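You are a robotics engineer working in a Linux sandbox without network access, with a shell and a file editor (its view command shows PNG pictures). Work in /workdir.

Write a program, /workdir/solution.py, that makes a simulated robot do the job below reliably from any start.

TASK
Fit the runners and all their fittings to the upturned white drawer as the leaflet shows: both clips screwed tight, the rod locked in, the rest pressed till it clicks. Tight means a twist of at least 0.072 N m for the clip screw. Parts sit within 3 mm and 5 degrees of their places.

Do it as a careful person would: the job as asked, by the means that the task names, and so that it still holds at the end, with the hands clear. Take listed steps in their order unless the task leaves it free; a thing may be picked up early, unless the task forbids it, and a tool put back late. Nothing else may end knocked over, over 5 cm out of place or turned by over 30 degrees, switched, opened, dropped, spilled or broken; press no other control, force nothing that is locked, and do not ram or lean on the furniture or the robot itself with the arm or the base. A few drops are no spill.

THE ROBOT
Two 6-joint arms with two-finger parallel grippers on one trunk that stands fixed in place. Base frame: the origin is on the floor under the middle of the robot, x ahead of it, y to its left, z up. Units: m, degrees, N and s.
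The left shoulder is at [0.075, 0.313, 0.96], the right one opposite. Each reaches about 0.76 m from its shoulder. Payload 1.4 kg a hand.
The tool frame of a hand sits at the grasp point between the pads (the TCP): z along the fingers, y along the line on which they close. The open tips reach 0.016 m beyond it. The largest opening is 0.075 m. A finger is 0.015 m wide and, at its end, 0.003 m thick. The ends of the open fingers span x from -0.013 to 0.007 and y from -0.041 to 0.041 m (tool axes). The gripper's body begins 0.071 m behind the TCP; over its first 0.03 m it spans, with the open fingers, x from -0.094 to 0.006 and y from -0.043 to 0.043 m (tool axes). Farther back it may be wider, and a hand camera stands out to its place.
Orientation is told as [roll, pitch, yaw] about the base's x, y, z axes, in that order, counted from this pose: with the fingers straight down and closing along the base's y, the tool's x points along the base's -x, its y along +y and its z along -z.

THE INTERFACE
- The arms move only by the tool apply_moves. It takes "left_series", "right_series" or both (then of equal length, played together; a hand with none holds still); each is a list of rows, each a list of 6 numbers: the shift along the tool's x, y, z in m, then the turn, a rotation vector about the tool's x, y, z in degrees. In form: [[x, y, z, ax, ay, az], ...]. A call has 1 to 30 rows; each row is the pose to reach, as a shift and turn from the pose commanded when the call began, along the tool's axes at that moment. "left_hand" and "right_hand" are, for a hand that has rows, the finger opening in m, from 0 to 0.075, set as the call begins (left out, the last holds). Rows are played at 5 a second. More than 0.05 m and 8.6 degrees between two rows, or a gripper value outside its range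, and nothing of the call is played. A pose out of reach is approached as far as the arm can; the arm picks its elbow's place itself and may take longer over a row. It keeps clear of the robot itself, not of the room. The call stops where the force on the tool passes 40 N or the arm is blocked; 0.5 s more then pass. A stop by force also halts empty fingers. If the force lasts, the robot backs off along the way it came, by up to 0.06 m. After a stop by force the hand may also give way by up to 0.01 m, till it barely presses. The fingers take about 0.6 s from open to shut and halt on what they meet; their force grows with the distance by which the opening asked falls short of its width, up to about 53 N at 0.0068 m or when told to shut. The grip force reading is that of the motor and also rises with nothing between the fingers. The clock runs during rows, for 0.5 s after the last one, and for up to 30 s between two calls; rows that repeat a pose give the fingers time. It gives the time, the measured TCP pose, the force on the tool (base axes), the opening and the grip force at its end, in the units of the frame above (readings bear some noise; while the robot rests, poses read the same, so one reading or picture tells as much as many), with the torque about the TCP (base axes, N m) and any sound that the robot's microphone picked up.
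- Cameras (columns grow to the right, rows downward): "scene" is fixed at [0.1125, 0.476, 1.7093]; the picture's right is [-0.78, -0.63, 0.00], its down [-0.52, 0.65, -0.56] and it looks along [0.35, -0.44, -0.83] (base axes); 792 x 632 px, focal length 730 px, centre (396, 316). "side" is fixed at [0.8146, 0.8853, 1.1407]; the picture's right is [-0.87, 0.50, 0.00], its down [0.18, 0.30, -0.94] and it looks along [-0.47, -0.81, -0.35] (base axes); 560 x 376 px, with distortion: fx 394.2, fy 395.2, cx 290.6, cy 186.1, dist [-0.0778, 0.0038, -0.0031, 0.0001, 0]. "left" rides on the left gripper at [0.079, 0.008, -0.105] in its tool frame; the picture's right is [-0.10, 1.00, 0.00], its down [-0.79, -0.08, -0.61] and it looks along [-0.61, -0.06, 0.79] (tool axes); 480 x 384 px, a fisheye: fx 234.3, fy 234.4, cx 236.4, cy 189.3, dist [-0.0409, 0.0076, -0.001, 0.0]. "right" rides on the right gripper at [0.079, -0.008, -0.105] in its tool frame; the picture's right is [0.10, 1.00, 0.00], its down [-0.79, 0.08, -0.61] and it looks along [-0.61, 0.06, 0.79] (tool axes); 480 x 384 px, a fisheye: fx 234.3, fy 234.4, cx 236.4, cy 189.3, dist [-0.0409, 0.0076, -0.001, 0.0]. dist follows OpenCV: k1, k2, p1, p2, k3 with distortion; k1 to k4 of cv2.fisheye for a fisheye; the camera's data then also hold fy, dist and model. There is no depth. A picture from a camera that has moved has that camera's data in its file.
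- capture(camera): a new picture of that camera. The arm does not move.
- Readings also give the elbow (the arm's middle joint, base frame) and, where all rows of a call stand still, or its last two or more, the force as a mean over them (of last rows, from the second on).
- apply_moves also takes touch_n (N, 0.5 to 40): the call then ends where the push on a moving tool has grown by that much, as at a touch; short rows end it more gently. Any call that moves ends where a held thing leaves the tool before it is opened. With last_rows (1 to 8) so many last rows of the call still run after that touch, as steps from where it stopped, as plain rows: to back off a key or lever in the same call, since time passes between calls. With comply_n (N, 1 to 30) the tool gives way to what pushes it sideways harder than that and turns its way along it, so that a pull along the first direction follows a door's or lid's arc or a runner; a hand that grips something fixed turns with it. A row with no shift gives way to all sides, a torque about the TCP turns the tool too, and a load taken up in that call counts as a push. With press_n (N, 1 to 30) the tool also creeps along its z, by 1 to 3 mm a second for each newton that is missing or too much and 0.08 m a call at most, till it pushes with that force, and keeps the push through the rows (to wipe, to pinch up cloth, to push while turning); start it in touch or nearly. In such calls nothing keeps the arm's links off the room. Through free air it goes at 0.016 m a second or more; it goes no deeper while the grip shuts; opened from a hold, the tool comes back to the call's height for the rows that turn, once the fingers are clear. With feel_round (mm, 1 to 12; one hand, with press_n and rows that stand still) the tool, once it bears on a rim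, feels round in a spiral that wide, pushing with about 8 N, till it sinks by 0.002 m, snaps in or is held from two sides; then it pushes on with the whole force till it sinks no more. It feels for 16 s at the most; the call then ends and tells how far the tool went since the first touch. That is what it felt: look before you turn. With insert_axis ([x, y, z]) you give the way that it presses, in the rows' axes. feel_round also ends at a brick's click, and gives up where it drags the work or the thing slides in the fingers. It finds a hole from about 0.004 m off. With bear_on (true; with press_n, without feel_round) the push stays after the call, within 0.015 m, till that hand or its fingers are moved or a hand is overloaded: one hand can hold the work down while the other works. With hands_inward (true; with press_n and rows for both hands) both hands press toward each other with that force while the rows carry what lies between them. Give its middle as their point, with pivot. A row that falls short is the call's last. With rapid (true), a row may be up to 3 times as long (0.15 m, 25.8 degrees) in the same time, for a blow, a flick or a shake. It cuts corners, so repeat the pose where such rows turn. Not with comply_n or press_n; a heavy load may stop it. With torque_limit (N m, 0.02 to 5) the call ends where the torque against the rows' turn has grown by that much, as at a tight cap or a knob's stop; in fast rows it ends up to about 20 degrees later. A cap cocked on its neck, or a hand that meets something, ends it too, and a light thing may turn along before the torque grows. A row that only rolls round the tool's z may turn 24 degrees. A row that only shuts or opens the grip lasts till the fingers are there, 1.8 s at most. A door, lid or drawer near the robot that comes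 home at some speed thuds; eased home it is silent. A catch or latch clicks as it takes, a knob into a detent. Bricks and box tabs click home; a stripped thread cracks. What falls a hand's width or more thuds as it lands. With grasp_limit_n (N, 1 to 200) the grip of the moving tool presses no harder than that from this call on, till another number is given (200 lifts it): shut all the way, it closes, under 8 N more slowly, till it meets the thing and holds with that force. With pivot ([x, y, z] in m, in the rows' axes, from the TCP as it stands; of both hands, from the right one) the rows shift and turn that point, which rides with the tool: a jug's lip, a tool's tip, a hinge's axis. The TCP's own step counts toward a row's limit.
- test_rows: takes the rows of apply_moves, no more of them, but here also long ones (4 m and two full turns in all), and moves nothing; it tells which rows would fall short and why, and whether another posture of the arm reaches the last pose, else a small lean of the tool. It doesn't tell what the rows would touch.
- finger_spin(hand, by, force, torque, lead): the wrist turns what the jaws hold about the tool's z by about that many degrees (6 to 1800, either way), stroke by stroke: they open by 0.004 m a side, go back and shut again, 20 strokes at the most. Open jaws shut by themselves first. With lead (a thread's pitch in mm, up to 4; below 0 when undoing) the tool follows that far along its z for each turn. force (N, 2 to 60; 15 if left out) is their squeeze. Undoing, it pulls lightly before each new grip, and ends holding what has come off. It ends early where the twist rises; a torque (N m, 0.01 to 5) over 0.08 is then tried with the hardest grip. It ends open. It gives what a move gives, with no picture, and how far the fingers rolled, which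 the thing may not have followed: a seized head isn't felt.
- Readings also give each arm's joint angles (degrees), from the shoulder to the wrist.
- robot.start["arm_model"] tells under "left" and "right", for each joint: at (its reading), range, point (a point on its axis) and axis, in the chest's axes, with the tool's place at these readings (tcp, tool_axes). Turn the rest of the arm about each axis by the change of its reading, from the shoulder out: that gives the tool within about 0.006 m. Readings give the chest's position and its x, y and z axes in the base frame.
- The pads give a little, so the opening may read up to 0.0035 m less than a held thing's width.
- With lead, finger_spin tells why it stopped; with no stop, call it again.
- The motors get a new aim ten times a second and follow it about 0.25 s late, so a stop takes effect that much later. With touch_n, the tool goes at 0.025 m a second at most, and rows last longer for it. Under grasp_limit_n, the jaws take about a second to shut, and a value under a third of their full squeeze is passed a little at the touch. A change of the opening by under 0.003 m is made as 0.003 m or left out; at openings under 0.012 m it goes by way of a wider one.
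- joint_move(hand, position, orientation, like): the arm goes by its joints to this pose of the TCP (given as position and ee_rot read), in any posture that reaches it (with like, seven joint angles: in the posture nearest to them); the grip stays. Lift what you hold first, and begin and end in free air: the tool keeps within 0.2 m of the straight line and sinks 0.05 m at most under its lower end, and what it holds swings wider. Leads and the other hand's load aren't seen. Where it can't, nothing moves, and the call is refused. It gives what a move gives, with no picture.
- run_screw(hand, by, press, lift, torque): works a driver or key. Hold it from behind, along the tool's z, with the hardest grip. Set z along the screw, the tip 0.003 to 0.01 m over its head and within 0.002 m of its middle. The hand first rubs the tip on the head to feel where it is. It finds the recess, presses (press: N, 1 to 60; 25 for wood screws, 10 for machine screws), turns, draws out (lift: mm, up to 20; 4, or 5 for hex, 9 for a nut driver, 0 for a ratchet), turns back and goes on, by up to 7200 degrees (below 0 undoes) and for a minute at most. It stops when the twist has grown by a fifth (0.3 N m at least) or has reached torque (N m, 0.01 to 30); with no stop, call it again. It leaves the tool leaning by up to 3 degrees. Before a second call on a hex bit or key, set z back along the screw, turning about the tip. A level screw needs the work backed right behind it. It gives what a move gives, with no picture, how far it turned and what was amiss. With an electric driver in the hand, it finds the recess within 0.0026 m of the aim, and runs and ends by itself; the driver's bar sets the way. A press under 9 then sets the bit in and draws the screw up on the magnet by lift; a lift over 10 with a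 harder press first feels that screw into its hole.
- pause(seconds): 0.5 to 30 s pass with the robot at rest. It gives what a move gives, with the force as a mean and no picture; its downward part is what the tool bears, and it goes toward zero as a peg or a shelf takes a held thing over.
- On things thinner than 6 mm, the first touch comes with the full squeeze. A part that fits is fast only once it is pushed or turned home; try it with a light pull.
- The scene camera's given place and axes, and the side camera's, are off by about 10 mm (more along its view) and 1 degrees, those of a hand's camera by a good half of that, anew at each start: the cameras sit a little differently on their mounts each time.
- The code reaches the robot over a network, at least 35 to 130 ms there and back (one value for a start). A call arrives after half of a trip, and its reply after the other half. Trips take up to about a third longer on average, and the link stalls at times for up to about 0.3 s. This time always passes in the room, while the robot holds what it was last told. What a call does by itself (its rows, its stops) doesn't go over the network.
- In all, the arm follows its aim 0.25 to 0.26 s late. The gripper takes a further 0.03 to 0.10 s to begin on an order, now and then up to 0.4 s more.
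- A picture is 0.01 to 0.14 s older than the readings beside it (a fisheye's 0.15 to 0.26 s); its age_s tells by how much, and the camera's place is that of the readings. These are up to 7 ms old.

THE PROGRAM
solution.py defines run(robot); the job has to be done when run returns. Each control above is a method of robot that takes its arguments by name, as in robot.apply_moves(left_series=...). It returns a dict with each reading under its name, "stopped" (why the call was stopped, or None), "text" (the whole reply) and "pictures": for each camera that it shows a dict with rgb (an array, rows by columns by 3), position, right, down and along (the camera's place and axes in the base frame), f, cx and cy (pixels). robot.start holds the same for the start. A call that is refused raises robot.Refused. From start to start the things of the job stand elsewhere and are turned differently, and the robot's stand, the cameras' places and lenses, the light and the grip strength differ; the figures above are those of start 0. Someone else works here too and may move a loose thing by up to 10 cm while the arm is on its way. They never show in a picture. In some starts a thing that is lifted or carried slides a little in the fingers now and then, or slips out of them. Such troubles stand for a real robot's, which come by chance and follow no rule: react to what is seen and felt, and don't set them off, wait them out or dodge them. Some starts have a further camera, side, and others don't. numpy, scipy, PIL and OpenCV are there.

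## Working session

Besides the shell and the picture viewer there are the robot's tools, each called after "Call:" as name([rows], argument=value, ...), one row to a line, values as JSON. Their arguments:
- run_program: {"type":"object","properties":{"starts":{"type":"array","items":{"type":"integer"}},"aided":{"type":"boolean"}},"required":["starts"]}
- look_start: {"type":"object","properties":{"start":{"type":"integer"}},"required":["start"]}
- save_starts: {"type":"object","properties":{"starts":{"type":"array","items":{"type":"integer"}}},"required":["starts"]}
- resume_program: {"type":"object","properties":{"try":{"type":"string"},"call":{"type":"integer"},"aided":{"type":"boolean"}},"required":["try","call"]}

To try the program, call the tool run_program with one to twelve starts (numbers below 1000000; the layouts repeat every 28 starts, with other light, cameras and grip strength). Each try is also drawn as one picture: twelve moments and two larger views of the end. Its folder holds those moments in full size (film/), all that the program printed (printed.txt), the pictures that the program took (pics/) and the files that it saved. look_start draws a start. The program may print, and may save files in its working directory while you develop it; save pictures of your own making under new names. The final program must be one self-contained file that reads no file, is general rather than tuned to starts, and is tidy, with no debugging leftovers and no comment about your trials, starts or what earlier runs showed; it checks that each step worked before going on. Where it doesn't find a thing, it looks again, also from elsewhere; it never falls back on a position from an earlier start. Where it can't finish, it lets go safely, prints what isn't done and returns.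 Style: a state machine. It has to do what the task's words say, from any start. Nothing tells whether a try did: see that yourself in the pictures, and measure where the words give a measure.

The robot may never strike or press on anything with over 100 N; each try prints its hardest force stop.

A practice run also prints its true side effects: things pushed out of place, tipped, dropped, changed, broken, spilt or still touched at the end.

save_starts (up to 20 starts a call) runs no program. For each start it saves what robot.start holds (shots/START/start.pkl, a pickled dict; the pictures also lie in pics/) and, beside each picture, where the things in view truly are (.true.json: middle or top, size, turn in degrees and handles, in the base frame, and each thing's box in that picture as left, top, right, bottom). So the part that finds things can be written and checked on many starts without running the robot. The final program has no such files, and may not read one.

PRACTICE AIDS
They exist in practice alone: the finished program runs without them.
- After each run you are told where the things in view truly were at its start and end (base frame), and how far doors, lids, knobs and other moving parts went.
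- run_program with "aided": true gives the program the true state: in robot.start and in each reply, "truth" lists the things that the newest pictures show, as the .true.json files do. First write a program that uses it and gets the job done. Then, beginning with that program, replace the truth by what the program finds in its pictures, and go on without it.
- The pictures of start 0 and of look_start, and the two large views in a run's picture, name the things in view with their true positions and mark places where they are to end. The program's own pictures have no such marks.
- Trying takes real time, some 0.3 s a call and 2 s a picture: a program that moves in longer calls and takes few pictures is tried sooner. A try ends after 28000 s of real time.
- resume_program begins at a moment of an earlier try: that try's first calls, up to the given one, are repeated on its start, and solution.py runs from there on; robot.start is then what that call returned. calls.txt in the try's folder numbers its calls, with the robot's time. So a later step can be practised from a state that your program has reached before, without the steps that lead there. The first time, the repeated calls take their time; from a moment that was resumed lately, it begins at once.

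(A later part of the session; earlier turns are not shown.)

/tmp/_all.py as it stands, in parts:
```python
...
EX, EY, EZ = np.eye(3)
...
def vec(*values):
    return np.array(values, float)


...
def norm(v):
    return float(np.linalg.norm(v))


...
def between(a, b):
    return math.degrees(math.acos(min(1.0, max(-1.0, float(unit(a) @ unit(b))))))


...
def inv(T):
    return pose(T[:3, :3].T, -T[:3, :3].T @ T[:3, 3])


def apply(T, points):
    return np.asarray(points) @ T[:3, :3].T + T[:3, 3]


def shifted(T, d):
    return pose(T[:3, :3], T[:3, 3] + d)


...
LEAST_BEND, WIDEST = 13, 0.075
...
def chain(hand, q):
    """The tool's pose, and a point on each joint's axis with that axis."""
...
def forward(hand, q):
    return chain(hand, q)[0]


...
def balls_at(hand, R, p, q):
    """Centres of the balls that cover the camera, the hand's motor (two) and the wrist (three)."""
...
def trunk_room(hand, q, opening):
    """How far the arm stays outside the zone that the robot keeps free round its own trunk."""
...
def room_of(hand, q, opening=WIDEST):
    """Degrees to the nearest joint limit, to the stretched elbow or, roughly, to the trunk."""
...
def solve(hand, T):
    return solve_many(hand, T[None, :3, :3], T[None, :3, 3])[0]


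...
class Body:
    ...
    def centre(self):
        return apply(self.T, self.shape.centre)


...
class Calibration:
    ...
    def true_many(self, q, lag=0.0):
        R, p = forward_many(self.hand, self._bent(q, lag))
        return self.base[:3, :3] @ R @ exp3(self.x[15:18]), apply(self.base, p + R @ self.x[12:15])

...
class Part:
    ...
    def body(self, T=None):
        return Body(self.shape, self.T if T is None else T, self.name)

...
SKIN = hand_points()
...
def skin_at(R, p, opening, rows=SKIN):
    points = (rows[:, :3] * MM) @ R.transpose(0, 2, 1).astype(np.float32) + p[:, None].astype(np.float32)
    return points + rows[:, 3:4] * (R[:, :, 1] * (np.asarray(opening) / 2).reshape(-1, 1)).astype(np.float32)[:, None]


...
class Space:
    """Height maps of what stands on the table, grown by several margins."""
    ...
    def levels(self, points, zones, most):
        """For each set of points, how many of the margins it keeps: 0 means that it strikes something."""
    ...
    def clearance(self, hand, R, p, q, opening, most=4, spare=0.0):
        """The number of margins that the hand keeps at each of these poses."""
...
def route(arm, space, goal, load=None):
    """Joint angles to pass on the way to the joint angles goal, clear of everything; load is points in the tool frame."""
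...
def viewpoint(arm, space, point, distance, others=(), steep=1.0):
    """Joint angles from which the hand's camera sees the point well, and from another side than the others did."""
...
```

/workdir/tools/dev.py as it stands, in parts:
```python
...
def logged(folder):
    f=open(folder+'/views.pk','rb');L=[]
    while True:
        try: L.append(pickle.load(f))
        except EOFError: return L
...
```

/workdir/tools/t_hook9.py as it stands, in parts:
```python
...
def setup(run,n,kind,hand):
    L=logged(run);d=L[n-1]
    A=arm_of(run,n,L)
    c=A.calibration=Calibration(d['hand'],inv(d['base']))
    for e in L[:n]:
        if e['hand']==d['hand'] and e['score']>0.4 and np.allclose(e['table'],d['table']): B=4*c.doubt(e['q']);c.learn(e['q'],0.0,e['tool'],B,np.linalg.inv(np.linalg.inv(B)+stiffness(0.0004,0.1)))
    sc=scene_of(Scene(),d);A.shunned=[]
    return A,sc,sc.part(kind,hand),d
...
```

```bash
cd /workdir && sed -n 1,345p src/h_grasp.py
```

```text
# ---------------------------------------------------------------- ways to hold a part

GRIP_POINT = vec(1, 0, 7) * MM
TAKING_GAPS = ((7, 7, 0.0), (4.5, 4.5, 0.4), (2.7, 2.7, 1.3), (1.2, 6, 2.2), (6, 1.2, 2.2))
LEAVING_GAPS = ((3.5, 3.5, 0.0), (1.7, 1.7, 0.8))
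TIGHTNESS = vec(np.inf, 4.0, 1.8, 0.7, 0.0)
REGRASP = 5.0
SEAT, ANY_REST = -1, -2
TIPS = (0, 24, 51, 12, 66)
SLANTS = attitudes(range(0, 66, 5), 10)
STAGES = [(-0.09, 0.3), (-0.11, 0.23), (-0.03, 0.23), (0.0, 0.31), (-0.03, 0.02), (0.07, 0.25), (-0.1, 0.34), (0.04, 0.03),
          (-0.04, 0.495), (0.04, 0.5), (-0.1, 0.52), (-0.01, 0.545)]


def pad_lines():
    """Places on and round a pad in mm: x, z, how far the pad recedes there, and 1 on its rim, 2 inside, 0 beside it."""
    profile, rows = np.array(FINGER)[::-1], []
    for z in (12.7, 10.6, 8.6, 6.6, 4.5, 2, -1, -5, -11, -19, -30, -44, -60):
        near, far, recess = (np.interp(z, profile[:, 0], profile[:, k]) for k in (1, 2, 3))
        for x in np.linspace(far + 0.3, near - 0.3, 2 + int((near - far) / (2.6 if z > -3 else 9))):
            rows.append([x, z, recess, 0 if z > 11 else 1 + (-3 < z < 9 and far + 1.5 < x < near - 1.5)])
        rows += [[x, z, recess, 0] for x in (far - 2, near + 2)]
    return np.array(rows, np.float32)


PAD = pad_lines()


def extents(solids, points, axis):
    """Where lines through the points, along an axis of the solids' frame, first enter and last leave them."""
    low, high = np.full(len(points), np.inf), np.full(len(points), -np.inf)
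    for s in solids:
        across = np.delete(np.arange(3), axis)
        at = np.flatnonzero(((points >= s.V.min(0)) & (points <= s.V.max(0)))[:, across].all(1))
        slope = np.where(np.abs(s.N[:, axis]) < 1e-6, 1e-6, s.N[:, axis])
        t = -(points[at][:, across] @ s.N[:, across].T + s.D) / slope
        enter, leave = t[:, slope < 0].max(1), t[:, slope > 0].min(1)
        at, enter, leave = at[enter < leave], enter[enter < leave], leave[enter < leave]
        low[at], high[at] = np.minimum(low[at], enter), np.maximum(high[at], leave)
    return low, high


class Grips:
    """Tool poses in a part's frame that hold it, with the width held, the width to pass over, a cost,
    and a number that grips of one attitude at about one place share."""

    def __init__(self, R, p, width, span, cost, family):
        self.R, self.p, self.width, self.span, self.cost, self.family = R, p, width, span, cost, family

    def __len__(self):
        return len(self.p)

    @staticmethod
    def single(held, width):
        G = inv(held)
        return Grips(G[None, :3, :3], G[None, :3, 3], vec(width), vec(width), vec(0), np.zeros(1, int))

    @staticmethod
    def of(part):
        solids = [s for s in part.shape.solids if not s.flat]
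        main = np.vstack([s.V for s in solids[:3 if part.kind.name == 'bearing' else 1]])
        low, high = np.maximum(main.min(0), -0.078), np.minimum(main.max(0), 0.078)
        if part.kind.name == 'damper':
            solids = solids[:-1]
        elif part.kind.name == 'screw':
            low[2] = -0.006
        steps = [np.linspace(a + MM, b - MM, 7 if b - a > 0.012 else 5) for a, b in zip(low, high)]
        along = None if part.axis is None else int(part.axis.argmax())
        found = []
        for axis in range(3) if along is None else (1, along):
            u, v = np.delete(np.arange(3), axis)
            spots = np.array([a * np.eye(3)[u] + b * np.eye(3)[v] for a in steps[u] for b in steps[v]])
            for sign in (1, -1)[:1 if axis == 1 and len(part.twins) > 1 else 2]:
                for swing in range(0, 1 if axis == along else 360, 5 if part.kind.name == 'screw' else 10):
                    y = sign * np.eye(3)[axis]
                    z = turn(y, swing) @ np.eye(3)[u]
                    found.append(Grips._tried(part, solids, np.c_[np.cross(y, z), y, z], spots, axis, len(found)))
        return Grips(*map(np.concatenate, zip(*found)))

    @staticmethod
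    def _tried(part, solids, R, spots, axis, attitude):
        p = spots - R @ GRIP_POINT
        lines = p[:, None] + (PAD[:, :2] * MM) @ R[:, ::2].T
        low, high = (e.reshape(len(p), -1) for e in extents(solids, lines.reshape(-1, 3), axis))
        low, high, on, inner = low + PAD[:, 2] * MM, high - PAD[:, 2] * MM, PAD[:, 3] > 0, PAD[:, 3] > 1
        bottom, top = np.minimum(low[:, on].min(1), 1), np.maximum(high[:, on].max(1), -1)
        both = (low < bottom[:, None] + 0.4 * MM) & (high > top[:, None] - 0.4 * MM)
        middle, count = (top + bottom) / 2, (both & inner).sum(1)
        span = 2 * np.maximum(high.max(1) - middle, middle - low.min(1))
        p[:, axis] += middle
        palm = (part.shape.points[::4] - p[:, None]) @ R
        clear = ~((palm[..., 2] < -0.06) & (palm[..., 0] > -0.1) & (palm[..., 0] < 0.11)).any(1)
        keep = np.flatnonzero((count > 1) & (span < WIDEST - 0.004) & (top - bottom > 0.003) & clear)
        touch = both[keep] & on
        centre = touch @ PAD[:, :2] / touch.sum(1, keepdims=True)
        spread = np.sqrt((touch * ((PAD[:, :2] - centre[:, None]) ** 2).sum(2)).sum(1) / touch.sum(1))
        depth = TIP / MM - np.where(touch, PAD[:, 1], 99).min(1)
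        lever = np.linalg.norm(np.delete(spots[keep] - part.balance, axis, 1), axis=1) / (0.6 * part.shape.radius + 0.004)
        cost = 2.5 / spread + 8 / depth ** 2 + 1.5 * (np.abs(centre[:, 0] - 1) / 6) ** 3 + 0.6 * lever ** 2 - 0.7
        family = 8 * attitude + np.fix(spots[keep, 0] / 0.0255).astype(int)
        return np.repeat(R[None], len(keep), 0), p[keep], (top - bottom)[keep], span[keep], cost, family


def ways_up(arm, R, p, sliding):
    """The way up from each tool pose; with sliding, one that keeps the pads sliding along the part.
    A hand that is down at the table, with the trunk over it, leaves backward."""
    under = (p[:, 2] + TIP * R[:, 2, 2] < 0.016) & (apply(inv(arm.calibration.base), p)[:, 0] < 0.2) & (R[:, 2, 0] > 0.3)
    ways = np.where(under[:, None], -R[:, :, 2] * vec(1, 1, 0.5), EZ - sliding * R[:, 2, 1:2] * R[:, :, 1])
    return ways / np.linalg.norm(ways, axis=1, keepdims=True)


def rate(arm, space, R, p, width, span, gaps, rise=0.0):
    """The cost of standing at each tool pose with the fingers round a part, and the number of the best gaps."""
    cost, choice = np.full(len(p), np.inf), np.zeros(len(p), int)
    at = np.flatnonzero(R[:, 2, 2] < -0.25)
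    if len(at):
        q, room = arm.calibration.joints_many(R[at], p[at], span[at] + 0.012)
        at, q, room = at[room > 2], q[room > 2], room[room > 2]
    if len(at) and rise:
        room = np.minimum(room, arm.calibration.joints_many(R[at], p[at] + rise * ways_up(arm, R[at], p[at], 0), span[at] + 0.012)[1])
        at, q, room = at[room > 2], q[room > 2], room[room > 2]
    if not len(at):
        return cost, choice
    shut = space.clearance(arm.hand, R[at], p[at], q, width[at])
    for k, (a, b, price) in enumerate(gaps):
        i = np.flatnonzero((cost[at] > price + TIGHTNESS[shut]) & (span[at] + (a + b) * MM < WIDEST))
        if len(i):
            j = at[i]
            level = space.clearance(arm.hand, R[j], p[j] + R[j, :, 1] * (a - b) * MM / 2, q[i], span[j] + (a + b) * MM)
            total = price + TIGHTNESS[np.minimum(level, shut[i])]
            choice[j[total < cost[j]]] = k
            cost[j] = np.minimum(cost[j], total)
    wrist = apply(inv(arm.calibration.base), p[at] + R[at] @ WRIST)
    under = (wrist[:, 0] < 0.165) & (wrist[:, 2] < 0.795)
    cost[at] += 5 * np.maximum(sum(np.exp(-((q - goal) ** 2).sum(1) / 0.15) for goal in arm.shunned) - 0.9, 0)
    cost[at] += np.maximum(6 / room - 0.4, 0) + 1.5 * R[at, 2, 1] ** 2 + under * np.where(np.abs(wrist[:, 1]) < 0.46, 10, 3)
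    return cost, choice


def likeness(R, poses):
    """About 1 for each of the poses in which the tool is turned much as in R."""
    return sum(np.exp((np.sum(R * T[:3, :3], (1, 2)) - 3) / 0.15) for T in poses)


def pinches(points, middle, radius, R):
    """Places at which the tool, turned by R, pinches a body of these points: turns, places, widths, spans and costs."""
    up = unit(EZ - R[2, 1] * R[:, 1])
    across = np.cross(R[:, 1], up)
    sides = np.linspace(*np.clip(np.percentile((points - middle) @ across, (15, 85)), -0.06, 0.06), 5)
    p = np.array([middle + s * across + h * up for s in sides for h in (-0.007, -0.0045, -0.002, 0, 0.002)]) - R @ GRIP_POINT
    x, y, z = ((points @ R)[None] - (p @ R)[:, None]).astype(np.float32).transpose(2, 0, 1)
    depth = TIP - z
    inside = np.minimum(np.minimum(depth, 0.0068 - x), 0.75 * (x + 0.003 + 0.9 * depth))
    (low, high), (first, last), (inner, outer) = ((np.where(m, y, 1).min(1), np.where(m, y, -1).max(1))
                                                  for m in (inside > 0, inside > -0.002, (inside > 0) & (depth > 0.003)))
    keep = (outer - inner > 0.004) & (high - low < 0.06)
    ends = [(inside > 0) & (np.abs(y - end[:, None]) < 0.0008) for end in (low, high)]
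    a, b = (np.c_[(x * m).sum(1), (z * m).sum(1)] / np.maximum(m.sum(1), 1)[:, None] for m in ends)
    width, centre = np.maximum(high - low, MM), (high + low) / 2
    lever = np.linalg.norm(((middle - p) @ R)[:, ::2] - (a + b) / 2, axis=1) / (0.6 * radius + 0.004)
    slant = np.linalg.norm(a - b, axis=1) / width
    cost = 3 * slant ** 2 + ((width - outer + inner) / 0.002) ** 2 + 1.5 * lever ** 2
    keep &= cost < 6
    span = 2 * np.maximum(last - centre, centre - first)
    return np.repeat(R[None], keep.sum(), 0), (p + np.outer(centre, R[:, 1]))[keep], width[keep], span[keep], cost[keep]


def placed(grips, R, p):
    """The grips' tool poses for a part at each of these poses, and the number of the grip in each."""
    return (R[:, None] @ grips.R).reshape(-1, 3, 3), (grips.p @ R.transpose(0, 2, 1) + p[:, None]).reshape(-1, 3), \
        np.tile(np.arange(len(grips)), len(R))


def turned(R, p, turns, pivots):
    return turns @ R, pivots + (turns @ (p - pivots)[..., None])[..., 0]


class Plan:
    """Chooses grips that bring a part home, by way of laying it down and taking it anew where one grip won't do."""

    def __init__(self, arm, part, space, owner=None):
        """With owner, the plan of the hand on the part's side, that hand goes on from where this one lays the part down."""
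        if part.grips is None:
            part.grips = Grips.of(part)
        self.arm, self.part, self.space, self.grips, self.owner = arm, part, space, part.grips, owner
        self.onward = np.mean([self.at_seat(self.grips, lift).min(0) for lift in (0, -0.0006)], 0)
        self.stretch = norm((apply(inv(arm.calibration.base), part.seat[:3, 3]) - shoulder(arm.hand))[:2])
        self.stages = self.values = None

    def at_seat(self, grips, lift):
        """The cost of bringing the part home with each grip, for each of its turns that look the same."""
        part = self.part
        at = part.seat[:3, 3] + (part.kind.stands + lift) * EZ
        R, p, g = placed(grips, part.seat[:3, :3] @ part.twins, np.tile(at, (len(part.twins), 1)))
        cost = rate(self.arm, self.space, R, p, grips.width[g], grips.span[g], LEAVING_GAPS, part.kind.depth + 0.006)[0]
        at = np.flatnonzero(np.isfinite(cost))
        if len(at):
            pegs = ((part.pegs - grips.p[g[at]])[:, None] @ grips.R[g[at]])[:, 0]
            hand, q = self.arm.hand, self.arm.calibration.joints_many(R[at], p[at])[0]
            pushing = loaded(hand, q, pegs, -part.kind.push * EZ)
            ahead = np.linalg.norm(forward_many(hand, pushing)[1] - forward_many(hand, q)[1], axis=1)
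            cost[at] += np.clip(5 - room_of(hand, pushing, grips.width[g[at]]), 0, 30) + np.clip((ahead - 0.15) / 0.02, 0, 2.5)
            cost[at] += 2.5 * likeness(R[at], part.balked) + np.maximum(40 - np.degrees(q[:, 2] - FORE_BEND), 0) ** 2 / 200
        overhang = np.linalg.norm((R @ (WRIST - GRIP_POINT))[:, :2], axis=1)
        aside = np.linalg.norm((grips.p + grips.R @ GRIP_POINT - part.pegs)[g, :2], axis=1) / (0.012 + 0.1 * part.shape.radius)
        return (cost + 3 * (1 + R[:, 2, 2]) + 5 * overhang + 0.6 * np.minimum(aside, 1.5) ** 2).reshape(len(part.twins), -1)

    def _stances(self, grips, down, tip):
        """Tool poses for the part lying on the plane z = 0, or held up to tip degrees short of that, from where it falls
        into place; their costs, grips and turns."""
        part = self.part
        turns, corners = facing(down) @ part.twins, (part.hull - part.balance).T.astype(np.float32)
        R, p, g = placed(grips, turns, -turns @ part.balance)
        twin = np.repeat(np.arange(len(turns)), len(grips))
        keep = R[:, 2, 2] < -math.cos(math.radians(75 + tip))
        keep &= (np.abs(R[:, 2, 1]) < 0.3) | (part.axis is None or len(grips) == 1)
        R, p, g, twin = R[keep], p[keep], g[keep], twin[keep]
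        lean = np.cross(R[:, :, 2], -EZ) + 1e-9
        if part.long:
            lean = turns[twin, :, 0] * np.copysign(1, (lean * turns[twin, :, 0]).sum(1, keepdims=True))
        axes, tilts = lean / np.linalg.norm(lean, axis=1, keepdims=True), np.radians(np.arange(0, tip + 10, 3))
        up = (np.cos(tilts)[:, None, None] * EZ + np.sin(tilts)[:, None, None] * np.cross(EZ, axes))[:, :, None] @ turns[twin]
        tall = -(up[:, :, 0].astype(np.float32) @ corners).min(2)
        steps = np.maximum((np.diff(tall, axis=0) > 0).cumprod(0).sum(0) - 3, 0)
        R, p = turned(R, p, Rotation.from_rotvec(axes * tilts[steps, None]).as_matrix() if len(R) else R, 0 * p)
        p[:, 2] += 0.0015 * (tip > 0) + tall[steps, np.arange(len(p))]
        sides = SKIN[:, 3] * R[:, 2, 1:2] * (grips.span[g, None] / 2 + 0.003)
        heights = (R[:, 2] @ SKIN[:, :3].T * MM + p[:, 2:] + sides) / MM
        level = sum((heights > np.take(HEADROOM, k + SKIN[:, 4].astype(int))).all(1) for k in range(4))
        cost = TIGHTNESS[level] + 0.5 * (tip > 0) + 0.15 * steps + np.maximum(steps - 8, 0)
        keep = (level > 0) & (R[:, 2, 2] < -0.25)
        return R[keep], p[keep], cost[keep], g[keep], twin[keep]

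    def _on_stages(self, grips, rest, gaps, tip):
        """For each stage of this rest and each grip: the cost of standing there, and the tool poses that were judged."""
        stages = [s for s in self.stages if s[0] == rest]
        costs = np.full((len(stages), len(grips)), np.inf)
        if not stages:
            return costs, []
        R, p, flat, g, twin = self._stances(grips, self.part.rests[rest][0], tip)
        if not len(p):
            return costs, []
        order = np.argsort(flat + 0.3 * grips.cost[g])
        _, first, member = np.unique((twin * 10000 + grips.family[g])[order], return_index=True, return_inverse=True)
        first, member = order[first], member[np.argsort(order)]
        frames = np.array([s[1] for s in stages])
        Rs, ps, _ = placed(Grips(R[first], p[first], *[None] * 4), frames[:, :3, :3], frames[:, :3, 3])
        each = np.tile(g[first], len(stages))
        cost = rate(self.arm, self.space, Rs, ps, grips.width[each], grips.span[each], gaps, 0.02)[0].reshape(len(stages), -1)
        cost = cost[:, member] + flat - np.minimum(flat[first][member], np.minimum(cost[:, member], 4))
        cost += 8 * (tip > 0 and self.part.rests[rest][1] < 20)
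        np.minimum.at(costs, (np.arange(len(stages))[:, None], g), cost)
        return costs, [frame @ pose(R[i], p[i]) for frame, i in zip(frames, cost.argmin(1))]

    def _places(self, side):
        """The middles of the stages on one side: on the drawer, on the board and on the table."""
        return [apply(self.space.table, vec(x, y * side, 0)) if y > 0.43 else vec(x, y * side, (BOARD_TOP if y > 0.15 else FLOOR_TOP) * MM)
                for x, y in STAGES]

    def _find_stages(self):
        """Flat free places where the part can lie: the rest, a frame on the ground and the part's pose."""
        part, space, self.stages, places = self.part, self.space, [], 0
        for at in self._places(part.side):
            before = len(self.stages)
            if places == 4 or abs(at[1]) < 0.15 and list(PAINTS)[main_paint(part)] in ('ivory', 'steel', 'grey'):
                continue
            for rest, (down, margin) in enumerate(part.rests):
                for yaw in range(0, 360 * (margin > 9), 30):
                    frame, R = pose(turn(EZ, yaw), at), facing(down)
                    T = frame @ pose(R, -R @ part.balance - EZ * (R[2] @ (part.hull - part.balance).T).min())
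                    points = apply(T, part.shape.points[::5])
                    if np.abs(space.height(points, 5) - HEADROOM[5] * MM - at[2]).max() < 0.002:
                        self.stages.append((rest, frame, T))
            places += len(self.stages) > before
        self.stages.sort(key=lambda s: s[0])

    def widen(self):
        """Works out what it costs to get home from each stage, and with each grip by way of a stage."""
        if self.stages is not None:
            return
        if self.owner:
            self.owner.widen()
            self.stages, self.values = self.owner.stages, self.owner.values
        else:
            self._find_stages()
            self.values = np.zeros(0)
        if not self.stages:
            return
        rests = range(len(self.part.rests))
        tips = TIPS[:2 + self.part.long]
        lay = np.min([np.vstack([self._on_stages(self.grips, rest, LEAVING_GAPS[:1], tip)[0] for rest in rests]) for tip in tips], 0)
        if self.owner:
            self.onward = np.minimum(self.onward, (lay + self.values[:, None]).min(0))
            return
        take = np.vstack([self._on_stages(self.grips, rest, TAKING_GAPS[1:2], 0)[0] for rest in rests]) + self.grips.cost
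        risk = np.array([REGRASP + 25 / self.part.rests[s[0]][1] + 4 * max(self.part.lays.count(s[0]) - 1, 0) for s in self.stages])
        for _ in range(4):
            self.values = (take + self.onward).min(1) + risk
            self.onward = np.minimum(self.onward, (lay + self.values[:, None]).min(0))

    def _as_it_lies(self):
        """What it costs to get home from a stage on which the part lies as it does now."""
        rest = self.part.nearest_rest()
        return min([value for value, stage in zip(self.values, self.stages) if stage[0] == rest] + [80])

    def _best(self, R, p, width, span, cost, failed):
        """Of these tool poses round the part: the number, the open hand's pose, the opening and the cost of the best, or None."""
        if not len(p):
            return None
        more, choice = rate(self.arm, self.space, R, p, width, span, TAKING_GAPS, 0.02)
        cost = cost + more + 1 + R[:, 2, 2] + 4 * likeness(R, failed)
        for i in np.argsort(cost)[:min(np.isfinite(cost).sum(), 60)]:
            a, b, _ = TAKING_GAPS[choice[i]]
            tool, opening = pose(R[i], p[i] + R[i, :, 1] * (a - b) * MM / 2), span[i] + (a + b) * MM
            if self.open_above(tool, opening):
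                return i, tool, opening, cost[i]
        return None

    def _gripping(self, failed):
        """The best of the grips that hold the part squarely."""
        part, grips, twins = self.part, self.grips, self.part.twins
        R, p, g = placed(grips, part.T[:3, :3] @ twins, np.tile(part.T[:3, 3], (len(twins), 1)))
        at = np.flatnonzero((R[:, 2, 2] < -0.3) & np.isfinite(self.onward[g]))
        g = g[at]
        found = self._best(R[at], p[at], grips.width[g], grips.span[g], grips.cost[g] + self.onward[g], failed)
        if found is None:
            return None
        i, tool, opening, cost = found
        lying = part.T @ pose(twins[at[i] // len(grips)])
        held = inv(pose(grips.R[g[i]], grips.p[g[i]]))
        return Take(self, tool, opening, grips.width[g[i]], held, lying, cost - self.onward[g[i]], cost, False)

    def _snatching(self, failed):
        """The best way to pinch the part anyhow, only to carry it to where it can be gripped squarely."""
        part, R = self.part, SLANTS[np.abs(SLANTS[:, 2, 1]) < 0.5]
        points = apply(part.T, part.shape.points[::1 + len(part.shape.points) // 350]).astype(np.float32)
        middle = apply(part.T, part.balance)
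        nearest = points[np.linalg.norm(points - self.arm.calibration.base[:3, 3] - shoulder(self.arm.hand), axis=1).argmin()]
        R = R[self.arm.calibration.joints_many(R, (middle + nearest) / 2 - R @ GRIP_POINT, 0.03)[1] > 1]
        R = R[np.argsort(2 * R[:, 2, 1] ** 2 + R[:, 2, 2] + np.random.default_rng(len(failed)).uniform(0, 1.5, len(R)))[:900]]
        found = [pinches(points, middle, part.shape.radius, attitude) for attitude in R]
        if not found:
            return None
```

```bash
cd /workdir && export OMP_NUM_THREADS=1 && cat > tools/t_trunk.py <<'EOF'
import sys
exec(open('/workdir/tools/t_hook9.py').read().split("if __name__")[0])
np.set_printoptions(precision=3,suppress=True,linewidth=200)
for run,n,kind,hand in (('runs/038_start618',163,'bearing','left'),('runs/038_start615',71,'wheel','right')):
    A,sc,part,d=setup(run,n,kind,hand)
    q=A.q;T=forward(hand,q);print(run,np.degrees(q).round(1),T[:3,3],T[:3,2],T[:3,0]);print(balls_at(hand,T[None,:3,:3],T[None,:3,3],q[None])[0]);print(chain(hand,q)[1])
    print('room',room_of(hand,q[None],0.04),trunk_room(hand,q[None],vec(0.04)))
    for dz in(-0.03,-0.02,-0.01,0.01,0.02,0.03,0.05,0.08,0.12):
        Q=solve(hand,shifted(T,dz*EZ))[None];print(dz,trunk_room(hand,Q,vec(0.04)),room_of(hand,Q,0.04),np.degrees(Q).round())
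EOF
python tools/t_trunk.py; sed -n 1,30p src/x_dev.py | cut -c1-250; grep -n "^#\?80[01]\b\|^ *80[01][ .:]" runs/038_start618/calls.txt | cut -c1-600; head -c 600 runs/038_start618/calls.txt; ls runs/038_start618 | head -20
```

```text
runs/038_start618 [-43.9  23.1 159.5 -29.8 -55.9 -55.1] [0.315 0.218 0.769] [ 0.759  0.419 -0.498] [-0.461 -0.195 -0.866]
[[0.184 0.16  0.751]
 [0.252 0.18  0.862]
 [0.229 0.168 0.877]
 [0.209 0.157 0.89 ]
 [0.247 0.12  0.917]
 [0.184 0.18  0.955]]
[[0.06  0.3   0.96 ]
 [0.074 0.286 0.96 ]
 [0.149 0.214 1.203]
 [0.184 0.18  0.955]
 [0.209 0.157 0.89 ]
 [0.209 0.157 0.89 ]]
room [8.545] [0.021]
-0.03 [0.011] [4.409] [[-44.  34. 159. -40. -56. -55.]]
-0.02 [0.013] [5.143] [[-44.  31. 159. -37. -56. -55.]]
-0.01 [0.016] [6.56] [[-44.  27. 159. -33. -56. -55.]]
0.01 [0.022] [8.99] [[-44.  19. 159. -26. -56. -55.]]
0.02 [0.015] [6.153] [[-44.  16. 159. -22. -56. -55.]]
0.03 [0.01] [4.023] [[-44.  12. 159. -18. -56. -55.]]
0.05 [0.008] [3.004] [[-44.   5. 158. -11. -56. -55.]]
0.08 [0.008] [3.004] [[-44.  -3. 155.   1. -56. -55.]]
0.12 [0.012] [4.807] [[-44. -12. 150.  15. -56. -55.]]
runs/038_start615 [-21.4  13.5 170.6 -38.1 -39.5 -41.6] [ 0.295 -0.303  0.767] [ 0.633  0.436 -0.64 ] [-0.544 -0.337 -0.768]
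[[ 0.18  -0.389  0.773]
 [ 0.25  -0.336  0.871]
 [ 0.231 -0.349  0.89 ]
 [ 0.214 -0.36   0.907]
 [ 0.26  -0.378  0.94 ]
 [ 0.176 -0.345  0.968]]
[[ 0.06  -0.3    0.96 ]
 [ 0.079 -0.307  0.96 ]
 [ 0.136 -0.33   1.217]
 [ 0.176 -0.345  0.968]
 [ 0.214 -0.36   0.907]
 [ 0.214 -0.36   0.907]]
room [4.417] [0.011]
-0.03 [0.013] [4.869] [[-21.  30. 170. -54. -40. -42.]]
-0.02 [0.013] [4.502] [[-21.  24. 170. -49. -40. -42.]]
-0.01 [0.013] [4.35] [[-21.  19. 171. -44. -40. -42.]]
0.01 [0.006] [2.403] [[-21.   8. 170. -32. -40. -42.]]
0.02 [0.004] [1.572] [[-21.   3. 170. -27. -40. -42.]]
0.03 [0.004] [1.572] [[-21.  -2. 169. -21. -40. -42.]]
0.05 [0.004] [1.572] [[-21. -10. 167. -11. -40. -42.]]
0.08 [0.004] [1.572] [[-21. -20. 163.   3. -40. -42.]]
0.12 [0.013] [5.213] [[-21. -28. 157.  18. -40. -42.]]

import pickle,os,time,traceback,resource
np.set_printoptions(precision=2,suppress=True,linewidth=200)
LOG=open('log.txt','w',buffering=1)
def log(*a): print(*a,file=LOG)
NAMES={'clip':'locking clip','screw':'clip screw','wheel':'height wheel','lever':'release lever','runner':'runner','damper':'soft close damper','buffer':'end buffer','bearing':'rod bearing','rod':'pinion rod','lock':'rod lock'}
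def true_board(robot):
    t=[t for t in robot.start['truth'] if t['name']=='right runner'][0]['centre']
    return pose(None,(t[0],t[1]+0.212,0.72))
class Spy:
    def __init__(s,robot): s.r=robot;s.start=robot.start;s.Refused=robot.Refused;s.n=0;s.pics=0;s.real={};s.t0=time.time();s.truth=robot.start.get('truth');s.t=0
    def __getattr__(s,name):
        def call(**k):
            t0=time.time();r=getattr(s.r,name)(**k);s.real[name]=s.real.get(name,0)+time.time()-t0;s.n+=1;s.t=r.get('t',s.t)
            if r.get('truth'): s.truth=r['truth']
            extra={a:b for a,b in r.items() if a not in('text','pictures','truth','t','taken','stops so far','head pan, tilt') and not a.startswith(('left_','right_','chest')) and 'joints allow' not in a and b}
            if extra: log(f'   #{s.n} t={s.t:.0f}',name,extra)
            return r
        return call
def told(robot,board,part,near):
    L=[t for t in robot.truth if NAMES[part.kind.name] in t['name']]
    if not L: return None
    t=min(L,key=lambda t:norm(t['centre']-board[:3,3]-near))
    return ((t['centre']-board[:3,3])*1e3).round(0),t['yaw'],t['tilt'],((np.array(t['foot_top_z'])-.72)*1e3).round(0)
def off(A,B): return np.r_[(A-B)[:3,3]*1e3,np.degrees(log3(A[:3,:3]@B[:3,:3].T))]
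def stamp(robot): return f"sim {robot.t:.0f} calls {robot.n} real {time.time()-robot.t0:.0f} cpu {time.process_time():.0f} rss {resource.getrusage(0).ru_maxrss//1024} "+' '.join(f'{k} {v:.0f}' for k,v in robot.real.items())
def keep(view,**more):
    return dict(rgb=view.rgb.astype(np.uint8),T=view.T.copy(),focal=view.focal,middle=view.middle,dist=view.dist,model=view.model,own=[b.T for b in view.own],score=getattr(view,'score',0),**more)
START=int(os.getcwd().split('start')[1]) if 'start' in os.getcwd() else 0
800:800 1815.4 s apply_moves
801:801 1816.6 s apply_moves
1 2.4 s apply_moves
2 5.0 s apply_moves
3 7.9 s apply_moves
4 10.0 s apply_moves
5 10.1 s capture
6 11.7 s apply_moves
7 11.8 s capture
8 14.9 s apply_moves
9 15.0 s capture
10 17.6 s apply_moves
11 17.7 s capture
12 19.9 s apply_moves
13 20.0 s capture
14 23.4 s apply_moves
15 23.5 s capture
16 27.7 s apply_moves
17 27.8 s capture
18 33.6 s apply_moves
19 33.7 s capture
20 38.3 s apply_moves
21 38.4 s capture
22 42.8 s apply_moves
23 42.9 s capture
24 49.1 s apply_moves
25 49.2 s capture
26 54.0 s apply_moves
27 54.1 s capture
28 57.7 s apply_moves
29 57.8 s capture
30 62.2 s apply_moves
31 6calls.txt
film
film.png
log.txt
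pics
printed.txt
solution.py
views.pk
```

```bash
cd /workdir && export OMP_NUM_THREADS=1 && cat > tools/t_trunk.py <<'EOF'
import sys
exec(open('/workdir/tools/t_hook9.py').read().split("if __name__")[0])
np.set_printoptions(precision=3,suppress=True,linewidth=200)
for run,n,kind,hand in (('runs/038_start618',163,'bearing','left'),('runs/038_start615',71,'wheel','right')):
    A,sc,part,d=setup(run,n,kind,hand);c=A.calibration
    q=A.q;print(run,'base',inv(c.base)[:3,3],np.degrees(c.x[6:12]),np.degrees(c.x[24:30]),np.degrees(c.x[15:18]))
    def show(q):
        R,p=c.true_many(q[None]);B=apply(inv(c.base),balls_at(hand,R,p,q[None])[0]);T=forward(hand,q);N=balls_at(hand,T[None,:3,:3],T[None,:3,3],q[None])[0]
        print(np.degrees(q).round(),'cam read',N[0],'true',B[0],'wrist',N[3],B[3],'room',room_of(hand,q[None],0.075))
    show(q)
    part.state='lost';A.opening=WIDEST;sp=Space(sc)
    goal=viewpoint(A,sp,part.body().centre(),0.2)
    stops,f=route(A,sp,goal);print(f)
    for a,b in zip([q]+stops,stops):
        for s in (0.33,0.66,1): show(a+(b-a)*s)
        print()
EOF
python tools/t_trunk.py; python - <<'EOF'
import json
print(open('/workdir/start0/pics/000_scene.json').read()[:600])
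EOF
```

```text
runs/038_start618 base [ 0.428 -0.019  0.715] [ 0.008 -0.069  0.612 -2.514  2.097  0.406] [ 0.     1.455 -0.257  5.305  4.979  0.   ] [-0.113  0.076  0.22 ]
[-44.  23. 159. -30. -56. -55.] cam read [0.184 0.16  0.751] true [0.185 0.158 0.75 ] wrist [0.209 0.157 0.89 ] [0.212 0.159 0.889] room [8.545]
245.0
[-44.  19. 159. -26. -56. -55.] cam read [0.184 0.16  0.761] true [0.186 0.158 0.76 ] wrist [0.209 0.156 0.9  ] [0.213 0.158 0.898] room [9.156]
[-44.  16. 159. -22. -56. -55.] cam read [0.184 0.16  0.771] true [0.186 0.158 0.77 ] wrist [0.209 0.156 0.909] [0.213 0.158 0.908] room [6.361]
[-44.  12. 159. -18. -56. -55.] cam read [0.184 0.16  0.781] true [0.186 0.158 0.78 ] wrist [0.209 0.157 0.92 ] [0.212 0.159 0.918] room [4.023]

[-42.  10. 154. -14. -55. -52.] cam read [0.203 0.152 0.798] true [0.206 0.149 0.797] wrist [0.229 0.148 0.937] [0.232 0.15  0.935] room [10.87]
[-40.   8. 149.  -9. -54. -49.] cam read [0.222 0.145 0.819] true [0.225 0.143 0.817] wrist [0.248 0.142 0.957] [0.252 0.143 0.955] room [18.482]
[-38.   5. 144.  -4. -53. -47.] cam read [0.241 0.142 0.842] true [0.244 0.14  0.84 ] wrist [0.266 0.138 0.981] [0.27  0.14  0.978] room [25.85]

[-26.   9. 135.  12. -31. -64.] cam read [0.265 0.122 0.868] true [0.268 0.12  0.866] wrist [0.314 0.177 0.989] [0.318 0.178 0.984] room [35.983]
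[-14.  13. 127.  28. -10. -81.] cam read [0.31  0.118 0.922] true [0.312 0.117 0.919] wrist [0.351 0.229 0.999] [0.354 0.231 0.992] room [37.28]
[ -1.  16. 117.  45.  13. -98.] cam read [0.383 0.155 0.991] true [0.384 0.155 0.988] wrist [0.374 0.294 1.013] [0.377 0.295 1.004] room [19.687]

[ -0.  14. 123.  42.  13. -97.] cam read [0.364 0.161 0.984] true [0.365 0.161 0.981] wrist [0.356 0.3   1.005] [0.358 0.3   0.997] room [20.758]
[  1.  11. 128.  40.  13. -96.] cam read [0.345 0.166 0.976] true [0.346 0.166 0.973] wrist [0.337 0.305 0.997] [0.339 0.306 0.99 ] room [21.829]
[  2.   9. 134.  37.  13. -95.] cam read [0.325 0.17  0.968] true [0.325 0.17  0.965] wrist [0.316 0.309 0.989] [0.318 0.31  0.982] room [22.933]

[  2.  10. 135.  34.  13. -95.] cam read [0.325 0.17  0.958] true [0.326 0.17  0.956] wrist [0.317 0.309 0.979] [0.318 0.31  0.972] room [22.933]
[  2.  12. 136.  32.  13. -95.] cam read [0.325 0.17  0.948] true [0.326 0.17  0.946] wrist [0.317 0.309 0.969] [0.318 0.31  0.962] room [22.933]
[  2.  14. 137.  29.  13. -95.] cam read [0.325 0.17  0.938] true [0.325 0.17  0.936] wrist [0.316 0.309 0.959] [0.318 0.31  0.952] room [22.933]

runs/038_start615 base [0.416 0.029 0.712] [-0.023 -0.051  0.483 -3.357  2.39   2.385] [ 0.     1.659 -0.413  5.684  5.069  0.   ] [-0.032  0.264  0.968]
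[-21.  13. 171. -38. -40. -42.] cam read [ 0.18  -0.389  0.773] true [ 0.182 -0.387  0.773] wrist [ 0.214 -0.36   0.907] [ 0.219 -0.358  0.906] room [4.417]
0.0
[-21.   8. 170. -33. -40. -42.] cam read [ 0.181 -0.389  0.783] true [ 0.183 -0.387  0.782] wrist [ 0.215 -0.361  0.916] [ 0.22  -0.359  0.915] room [2.776]
[-21.   3. 170. -27. -40. -42.] cam read [ 0.181 -0.39   0.793] true [ 0.184 -0.387  0.792] wrist [ 0.215 -0.361  0.926] [ 0.22  -0.359  0.925] room [1.936]
[-21.  -2. 169. -21. -40. -42.] cam read [ 0.18  -0.389  0.803] true [ 0.183 -0.387  0.802] wrist [ 0.214 -0.36   0.937] [ 0.219 -0.358  0.935] room [1.572]

[-21.  -5. 168. -17. -40. -42.] cam read [ 0.18  -0.389  0.811] true [ 0.183 -0.387  0.81 ] wrist [ 0.215 -0.36   0.944] [ 0.22  -0.359  0.943] room [1.786]
[-21.  -8. 168. -13. -40. -42.] cam read [ 0.18  -0.389  0.818] true [ 0.184 -0.387  0.817] wrist [ 0.215 -0.36   0.952] [ 0.22  -0.359  0.95 ] room [1.792]
[-21. -12. 167.  -9. -40. -42.] cam read [ 0.18  -0.389  0.827] true [ 0.183 -0.387  0.825] wrist [ 0.214 -0.36   0.96 ] [ 0.22  -0.358  0.959] room [1.572]

[ -9.   5. 144.  -0. -25. -64.] cam read [ 0.311 -0.429  0.871] true [ 0.311 -0.428  0.869] wrist [ 0.318 -0.34   0.981] [ 0.323 -0.338  0.977] room [31.411]
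[  4.  22. 120.   8.  -9. -86.] cam read [ 0.453 -0.396  0.916] true [ 0.45  -0.397  0.911] wrist [ 0.412 -0.277  0.98 ] [ 0.416 -0.275  0.973] room [32.413]
[  17.   40.   96.   17.    6. -108.] cam read [ 0.571 -0.28   0.946] true [ 0.567 -0.285  0.94 ] wrist [ 0.476 -0.176  0.959] [ 0.48  -0.174  0.949] room [9.759]

[  17.   41.   97.   16.    6. -108.] cam read [ 0.571 -0.28   0.938] true [ 0.568 -0.285  0.932] wrist [ 0.477 -0.176  0.951] [ 0.48  -0.174  0.941] room [9.759]
[  17.   42.   97.   15.    6. -108.] cam read [ 0.571 -0.28   0.93 ] true [ 0.567 -0.285  0.924] wrist [ 0.477 -0.176  0.943] [ 0.48  -0.174  0.933] room [9.759]
[  17.   43.   98.   13.    6. -108.] cam read [ 0.571 -0.28   0.922] true [ 0.567 -0.285  0.916] wrist [ 0.476 -0.176  0.935] [ 0.48  -0.174  0.925] room [9.759]

{"position": [0.1125, 0.476, 1.7093], "right": [-0.78, -0.6257, 0.0], "down": [-0.5176, 0.6453, -0.5619], "along": [0.3516, -0.4383, -0.8272], "f": 730.2, "cx": 396.0, "cy": 316.0, "age_s": 0.037}
```

View /workdir/start0/pics/000_side.png

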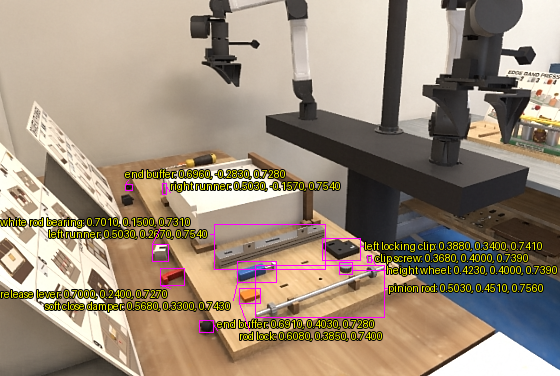

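```bash
cd /workdir && export OMP_NUM_THREADS=1 && cat > tools/t_trunk2.py <<'EOF'
import sys,glob
exec(open('/workdir/tools/t_hook9.py').read().split("if __name__")[0])
np.set_printoptions(precision=3,suppress=True,linewidth=200)
rows=[]
for run in sorted(glob.glob('runs/03[678]_start*')):
    try: L=logged(run)
    except Exception as e: continue
    for d in L:
        q,hand=d['q'],d['hand'];T=forward(hand,q);P=balls_at(hand,T[None,:3,:3],T[None,:3,3],q[None])[0][0]
        bar=vec(P[0]-.157,abs(P[1])-.43,abs(P[2]-.824)-.031);dist=norm(np.maximum(bar,0))
        rear=T[:3,:3]@vec(.61,0,-.79)
        if dist<0.045 or P[0]<0.2 and P[2]<0.86 and abs(P[1])<0.47: rows.append((run[5:],d['n'],d['part'],d['held'] is not None,round(dist*1e3),P,round(between(T[:3,2],-EZ)),rear.round(1)))
print(len(rows))
for r in rows: print(*r)
A,sc,part,d=setup('runs/038_start618',163,'bearing','left');c=A.calibration;part.state='lost';A.opening=WIDEST;sp=Space(sc);q=A.q
goal=viewpoint(A,sp,part.body().centre(),0.2);stops,f=route(A,sp,goal)
for a,b in zip([q]+stops,stops):
    path=np.linspace(a,b,6);R,p=c.true_many(path);print(sp.clearance('left',R,p,path,WIDEST,6,0.001),sp.clearance('left',R,p,path,0.037,6,0.001),p[-1],sp.levels(skin_at(R,p,np.full(6,WIDEST)),SKIN[:,4].astype(np.int32),6))
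EOF
python tools/t_trunk2.py; grep -h "robot's body)" runs/0[23]*/log.txt | wc -l;  grep -c "robot's body)" runs/0[23]*/log.txt | grep -v ":0"; grep -c "would meet the robot's body" runs/03[678]*/log.txt | grep -v ":0"
```

```text
49
036_start449 30 None False 44 [0.201 0.227 0.838] 32 [-0.9  0.2  0.4]
036_start525 123 right lock True 36 [ 0.189 -0.207  0.776] 55 [-0.8  0.5 -0. ]
037_start600 29 None False 32 [0.189 0.162 0.829] 44 [-0.9  0.4  0.3]
037_start602 31 left clip True 34 [0.168 0.377 0.887] 10 [-0.5 -0.   0.9]
037_start602 37 right clip True 40 [ 0.174 -0.209  0.891] 13 [-0.4  0.   0.9]
037_start602 83 left screw True 31 [0.118 0.453 0.876] 52 [-0.2  0.2  1. ]
037_start603 26 left clip True 44 [0.178 0.281 0.893] 14 [-0.4  0.   0.9]
037_start603 45 left screw True 42 [0.182 0.269 0.89 ] 9 [-0.2 -0.4  0.9]
037_start603 57 left wheel True 43 [0.2   0.413 0.818] 39 [-0.5  0.8  0.3]
037_start603 173 left runner True 41 [0.161 0.471 0.819] 43 [-0.9 -0.3  0.3]
037_start604 24 None False 36 [0.186 0.356 0.876] 11 [-0.6  0.4  0.7]
037_start604 68 left wheel False 44 [0.201 0.307 0.816] 42 [-0.8 -0.6  0.3]
037_start605 11 None False 40 [ 0.197 -0.364  0.813] 45 [-0.3  0.9  0.2]
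037_start605 110 right wheel True 57 [ 0.168 -0.451  0.741] 66 [-1.  -0.2 -0.2]
037_start606 406 left damper False 39 [0.196 0.244 0.858] 46 [-0.9 -0.4  0.2]
037_start607 147 left bearing False 59 [0.198 0.243 0.75 ] 58 [-0.9 -0.5 -0.1]
037_start607 148 left bearing True 74 [0.2   0.242 0.733] 58 [-0.9 -0.5 -0.1]
037_start608 52 right screw True 45 [ 0.181 -0.299  0.893] 9 [-0.2  0.4  0.9]
038_start610 83 right wheel False 30 [ 0.187 -0.234  0.844] 29 [-0.3  0.8  0.4]
038_start610 87 left buffer False 33 [0.19  0.364 0.845] 32 [-0.4  0.8  0.4]
038_start610 90 right buffer False 32 [ 0.187 -0.433  0.864] 15 [-0.3 -0.7  0.6]
038_start610 91 right buffer False 37 [ 0.192 -0.306  0.868] 13 [-0.3  0.7  0.6]
038_start610 96 right wheel True 43 [ 0.184 -0.334  0.889] 23 [-0.3  0.   1. ]
038_start610 133 right buffer False 28 [ 0.182 -0.431  0.866] 14 [-0.4 -0.7  0.6]
038_start610 134 right buffer False 37 [ 0.192 -0.303  0.867] 13 [-0.3  0.7  0.6]
038_start610 142 left buffer False 41 [0.198 0.144 0.86 ] 17 [-0.1 -0.7  0.7]
038_start610 143 left buffer True 36 [0.193 0.148 0.842] 16 [-0.2 -0.7  0.7]
038_start610 161 right buffer True 42 [ 0.187 -0.383  0.884] 22 [-0.3 -0.1  1. ]
038_start611 15 None False 28 [ 0.185 -0.08   0.845] 30 [-0.9 -0.   0.4]
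038_start611 55 right buffer False 26 [0.183 0.016 0.82 ] 32 [-0.7  0.6  0.4]
038_start611 56 right buffer True 35 [0.192 0.023 0.798] 33 [-0.7  0.6  0.4]
038_start612 10 None False 36 [ 0.193 -0.343  0.83 ] 58 [-1.   0.2  0.2]
038_start613 13 None False 33 [ 0.19  -0.377  0.849] 28 [-0.7 -0.6  0.4]
038_start613 91 right wheel False 37 [ 0.184 -0.308  0.881] 10 [-0.5 -0.1  0.8]
038_start613 95 right wheel False 35 [ 0.178 -0.305  0.884] 4 [-0.6  0.   0.8]
038_start613 96 right wheel True 27 [ 0.182 -0.306  0.866] 3 [-0.6 -0.   0.8]
038_start614 91 right wheel False 28 [ 0.185 -0.361  0.842] 22 [-0.8 -0.1  0.5]
038_start614 92 right wheel True 31 [ 0.188 -0.359  0.818] 23 [-0.8 -0.1  0.5]
038_start615 71 right wheel True 30 [ 0.18  -0.389  0.773] 50 [-0.8 -0.5  0. ]
038_start615 77 right wheel False 43 [ 0.2   -0.171  0.803] 58 [-0.6  0.8 -0. ]
038_start616 251 left lock True 44 [0.18  0.411 0.756] 53 [-0.9  0.5 -0. ]
038_start617 339 right buffer False 60 [ 0.168 -0.462  0.743] 70 [-0.9 -0.4 -0.3]
038_start617 340 right buffer True 89 [ 0.172 -0.461  0.711] 71 [-0.8 -0.5 -0.3]
038_start617 346 right bearing True 41 [ 0.166 -0.464  0.772] 53 [-0.9 -0.5 -0. ]
038_start618 163 left bearing False 50 [0.184 0.16  0.751] 60 [-0.9 -0.4 -0.1]
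038_start620 26 left clip True 34 [0.169 0.175 0.887] 10 [-0.5 -0.   0.9]
038_start620 32 right clip True 31 [ 0.167 -0.407  0.885] 10 [-0.5  0.   0.9]
038_start620 45 left screw True 43 [0.184 0.175 0.889] 10 [-0.2 -0.4  0.9]
038_start621 101 right wheel True 41 [ 0.197 -0.342  0.863] 7 [-0.5 -0.   0.9]
[0 0 0 0 0 0] [4 4 4 5 5 5] [-0.127  0.224  0.078] [0 0 0 0 0 0]
[0 0 3 5 6 6] [5 2 3 5 6 6] [-0.069  0.209  0.139] [0 0 3 5 6 6]
[6 6 6 6 6 6] [6 6 6 6 6 6] [-0.059  0.226  0.14 ] [6 6 6 6 6 6]
[6 6 6 6 6 6] [6 6 6 6 6 6] [-0.117  0.237  0.116] [6 6 6 6 6 6]
[6 6 6 6 6 6] [6 6 6 6 6 6] [-0.117  0.237  0.086] [6 6 6 6 6 6]
23
runs/034_start431/log.txt:1
runs/037_start601/log.txt:1
runs/038_start615/log.txt:20
runs/038_start618/log.txt:1
runs/036_start449/log.txt:4
runs/036_start511/log.txt:6
runs/036_start525/log.txt:2
runs/037_start601/log.txt:124
runs/037_start603/log.txt:1
runs/038_start610/log.txt:3
runs/038_start611/log.txt:2
runs/038_start615/log.txt:36
runs/038_start616/log.txt:3
runs/038_start621/log.txt:6
```

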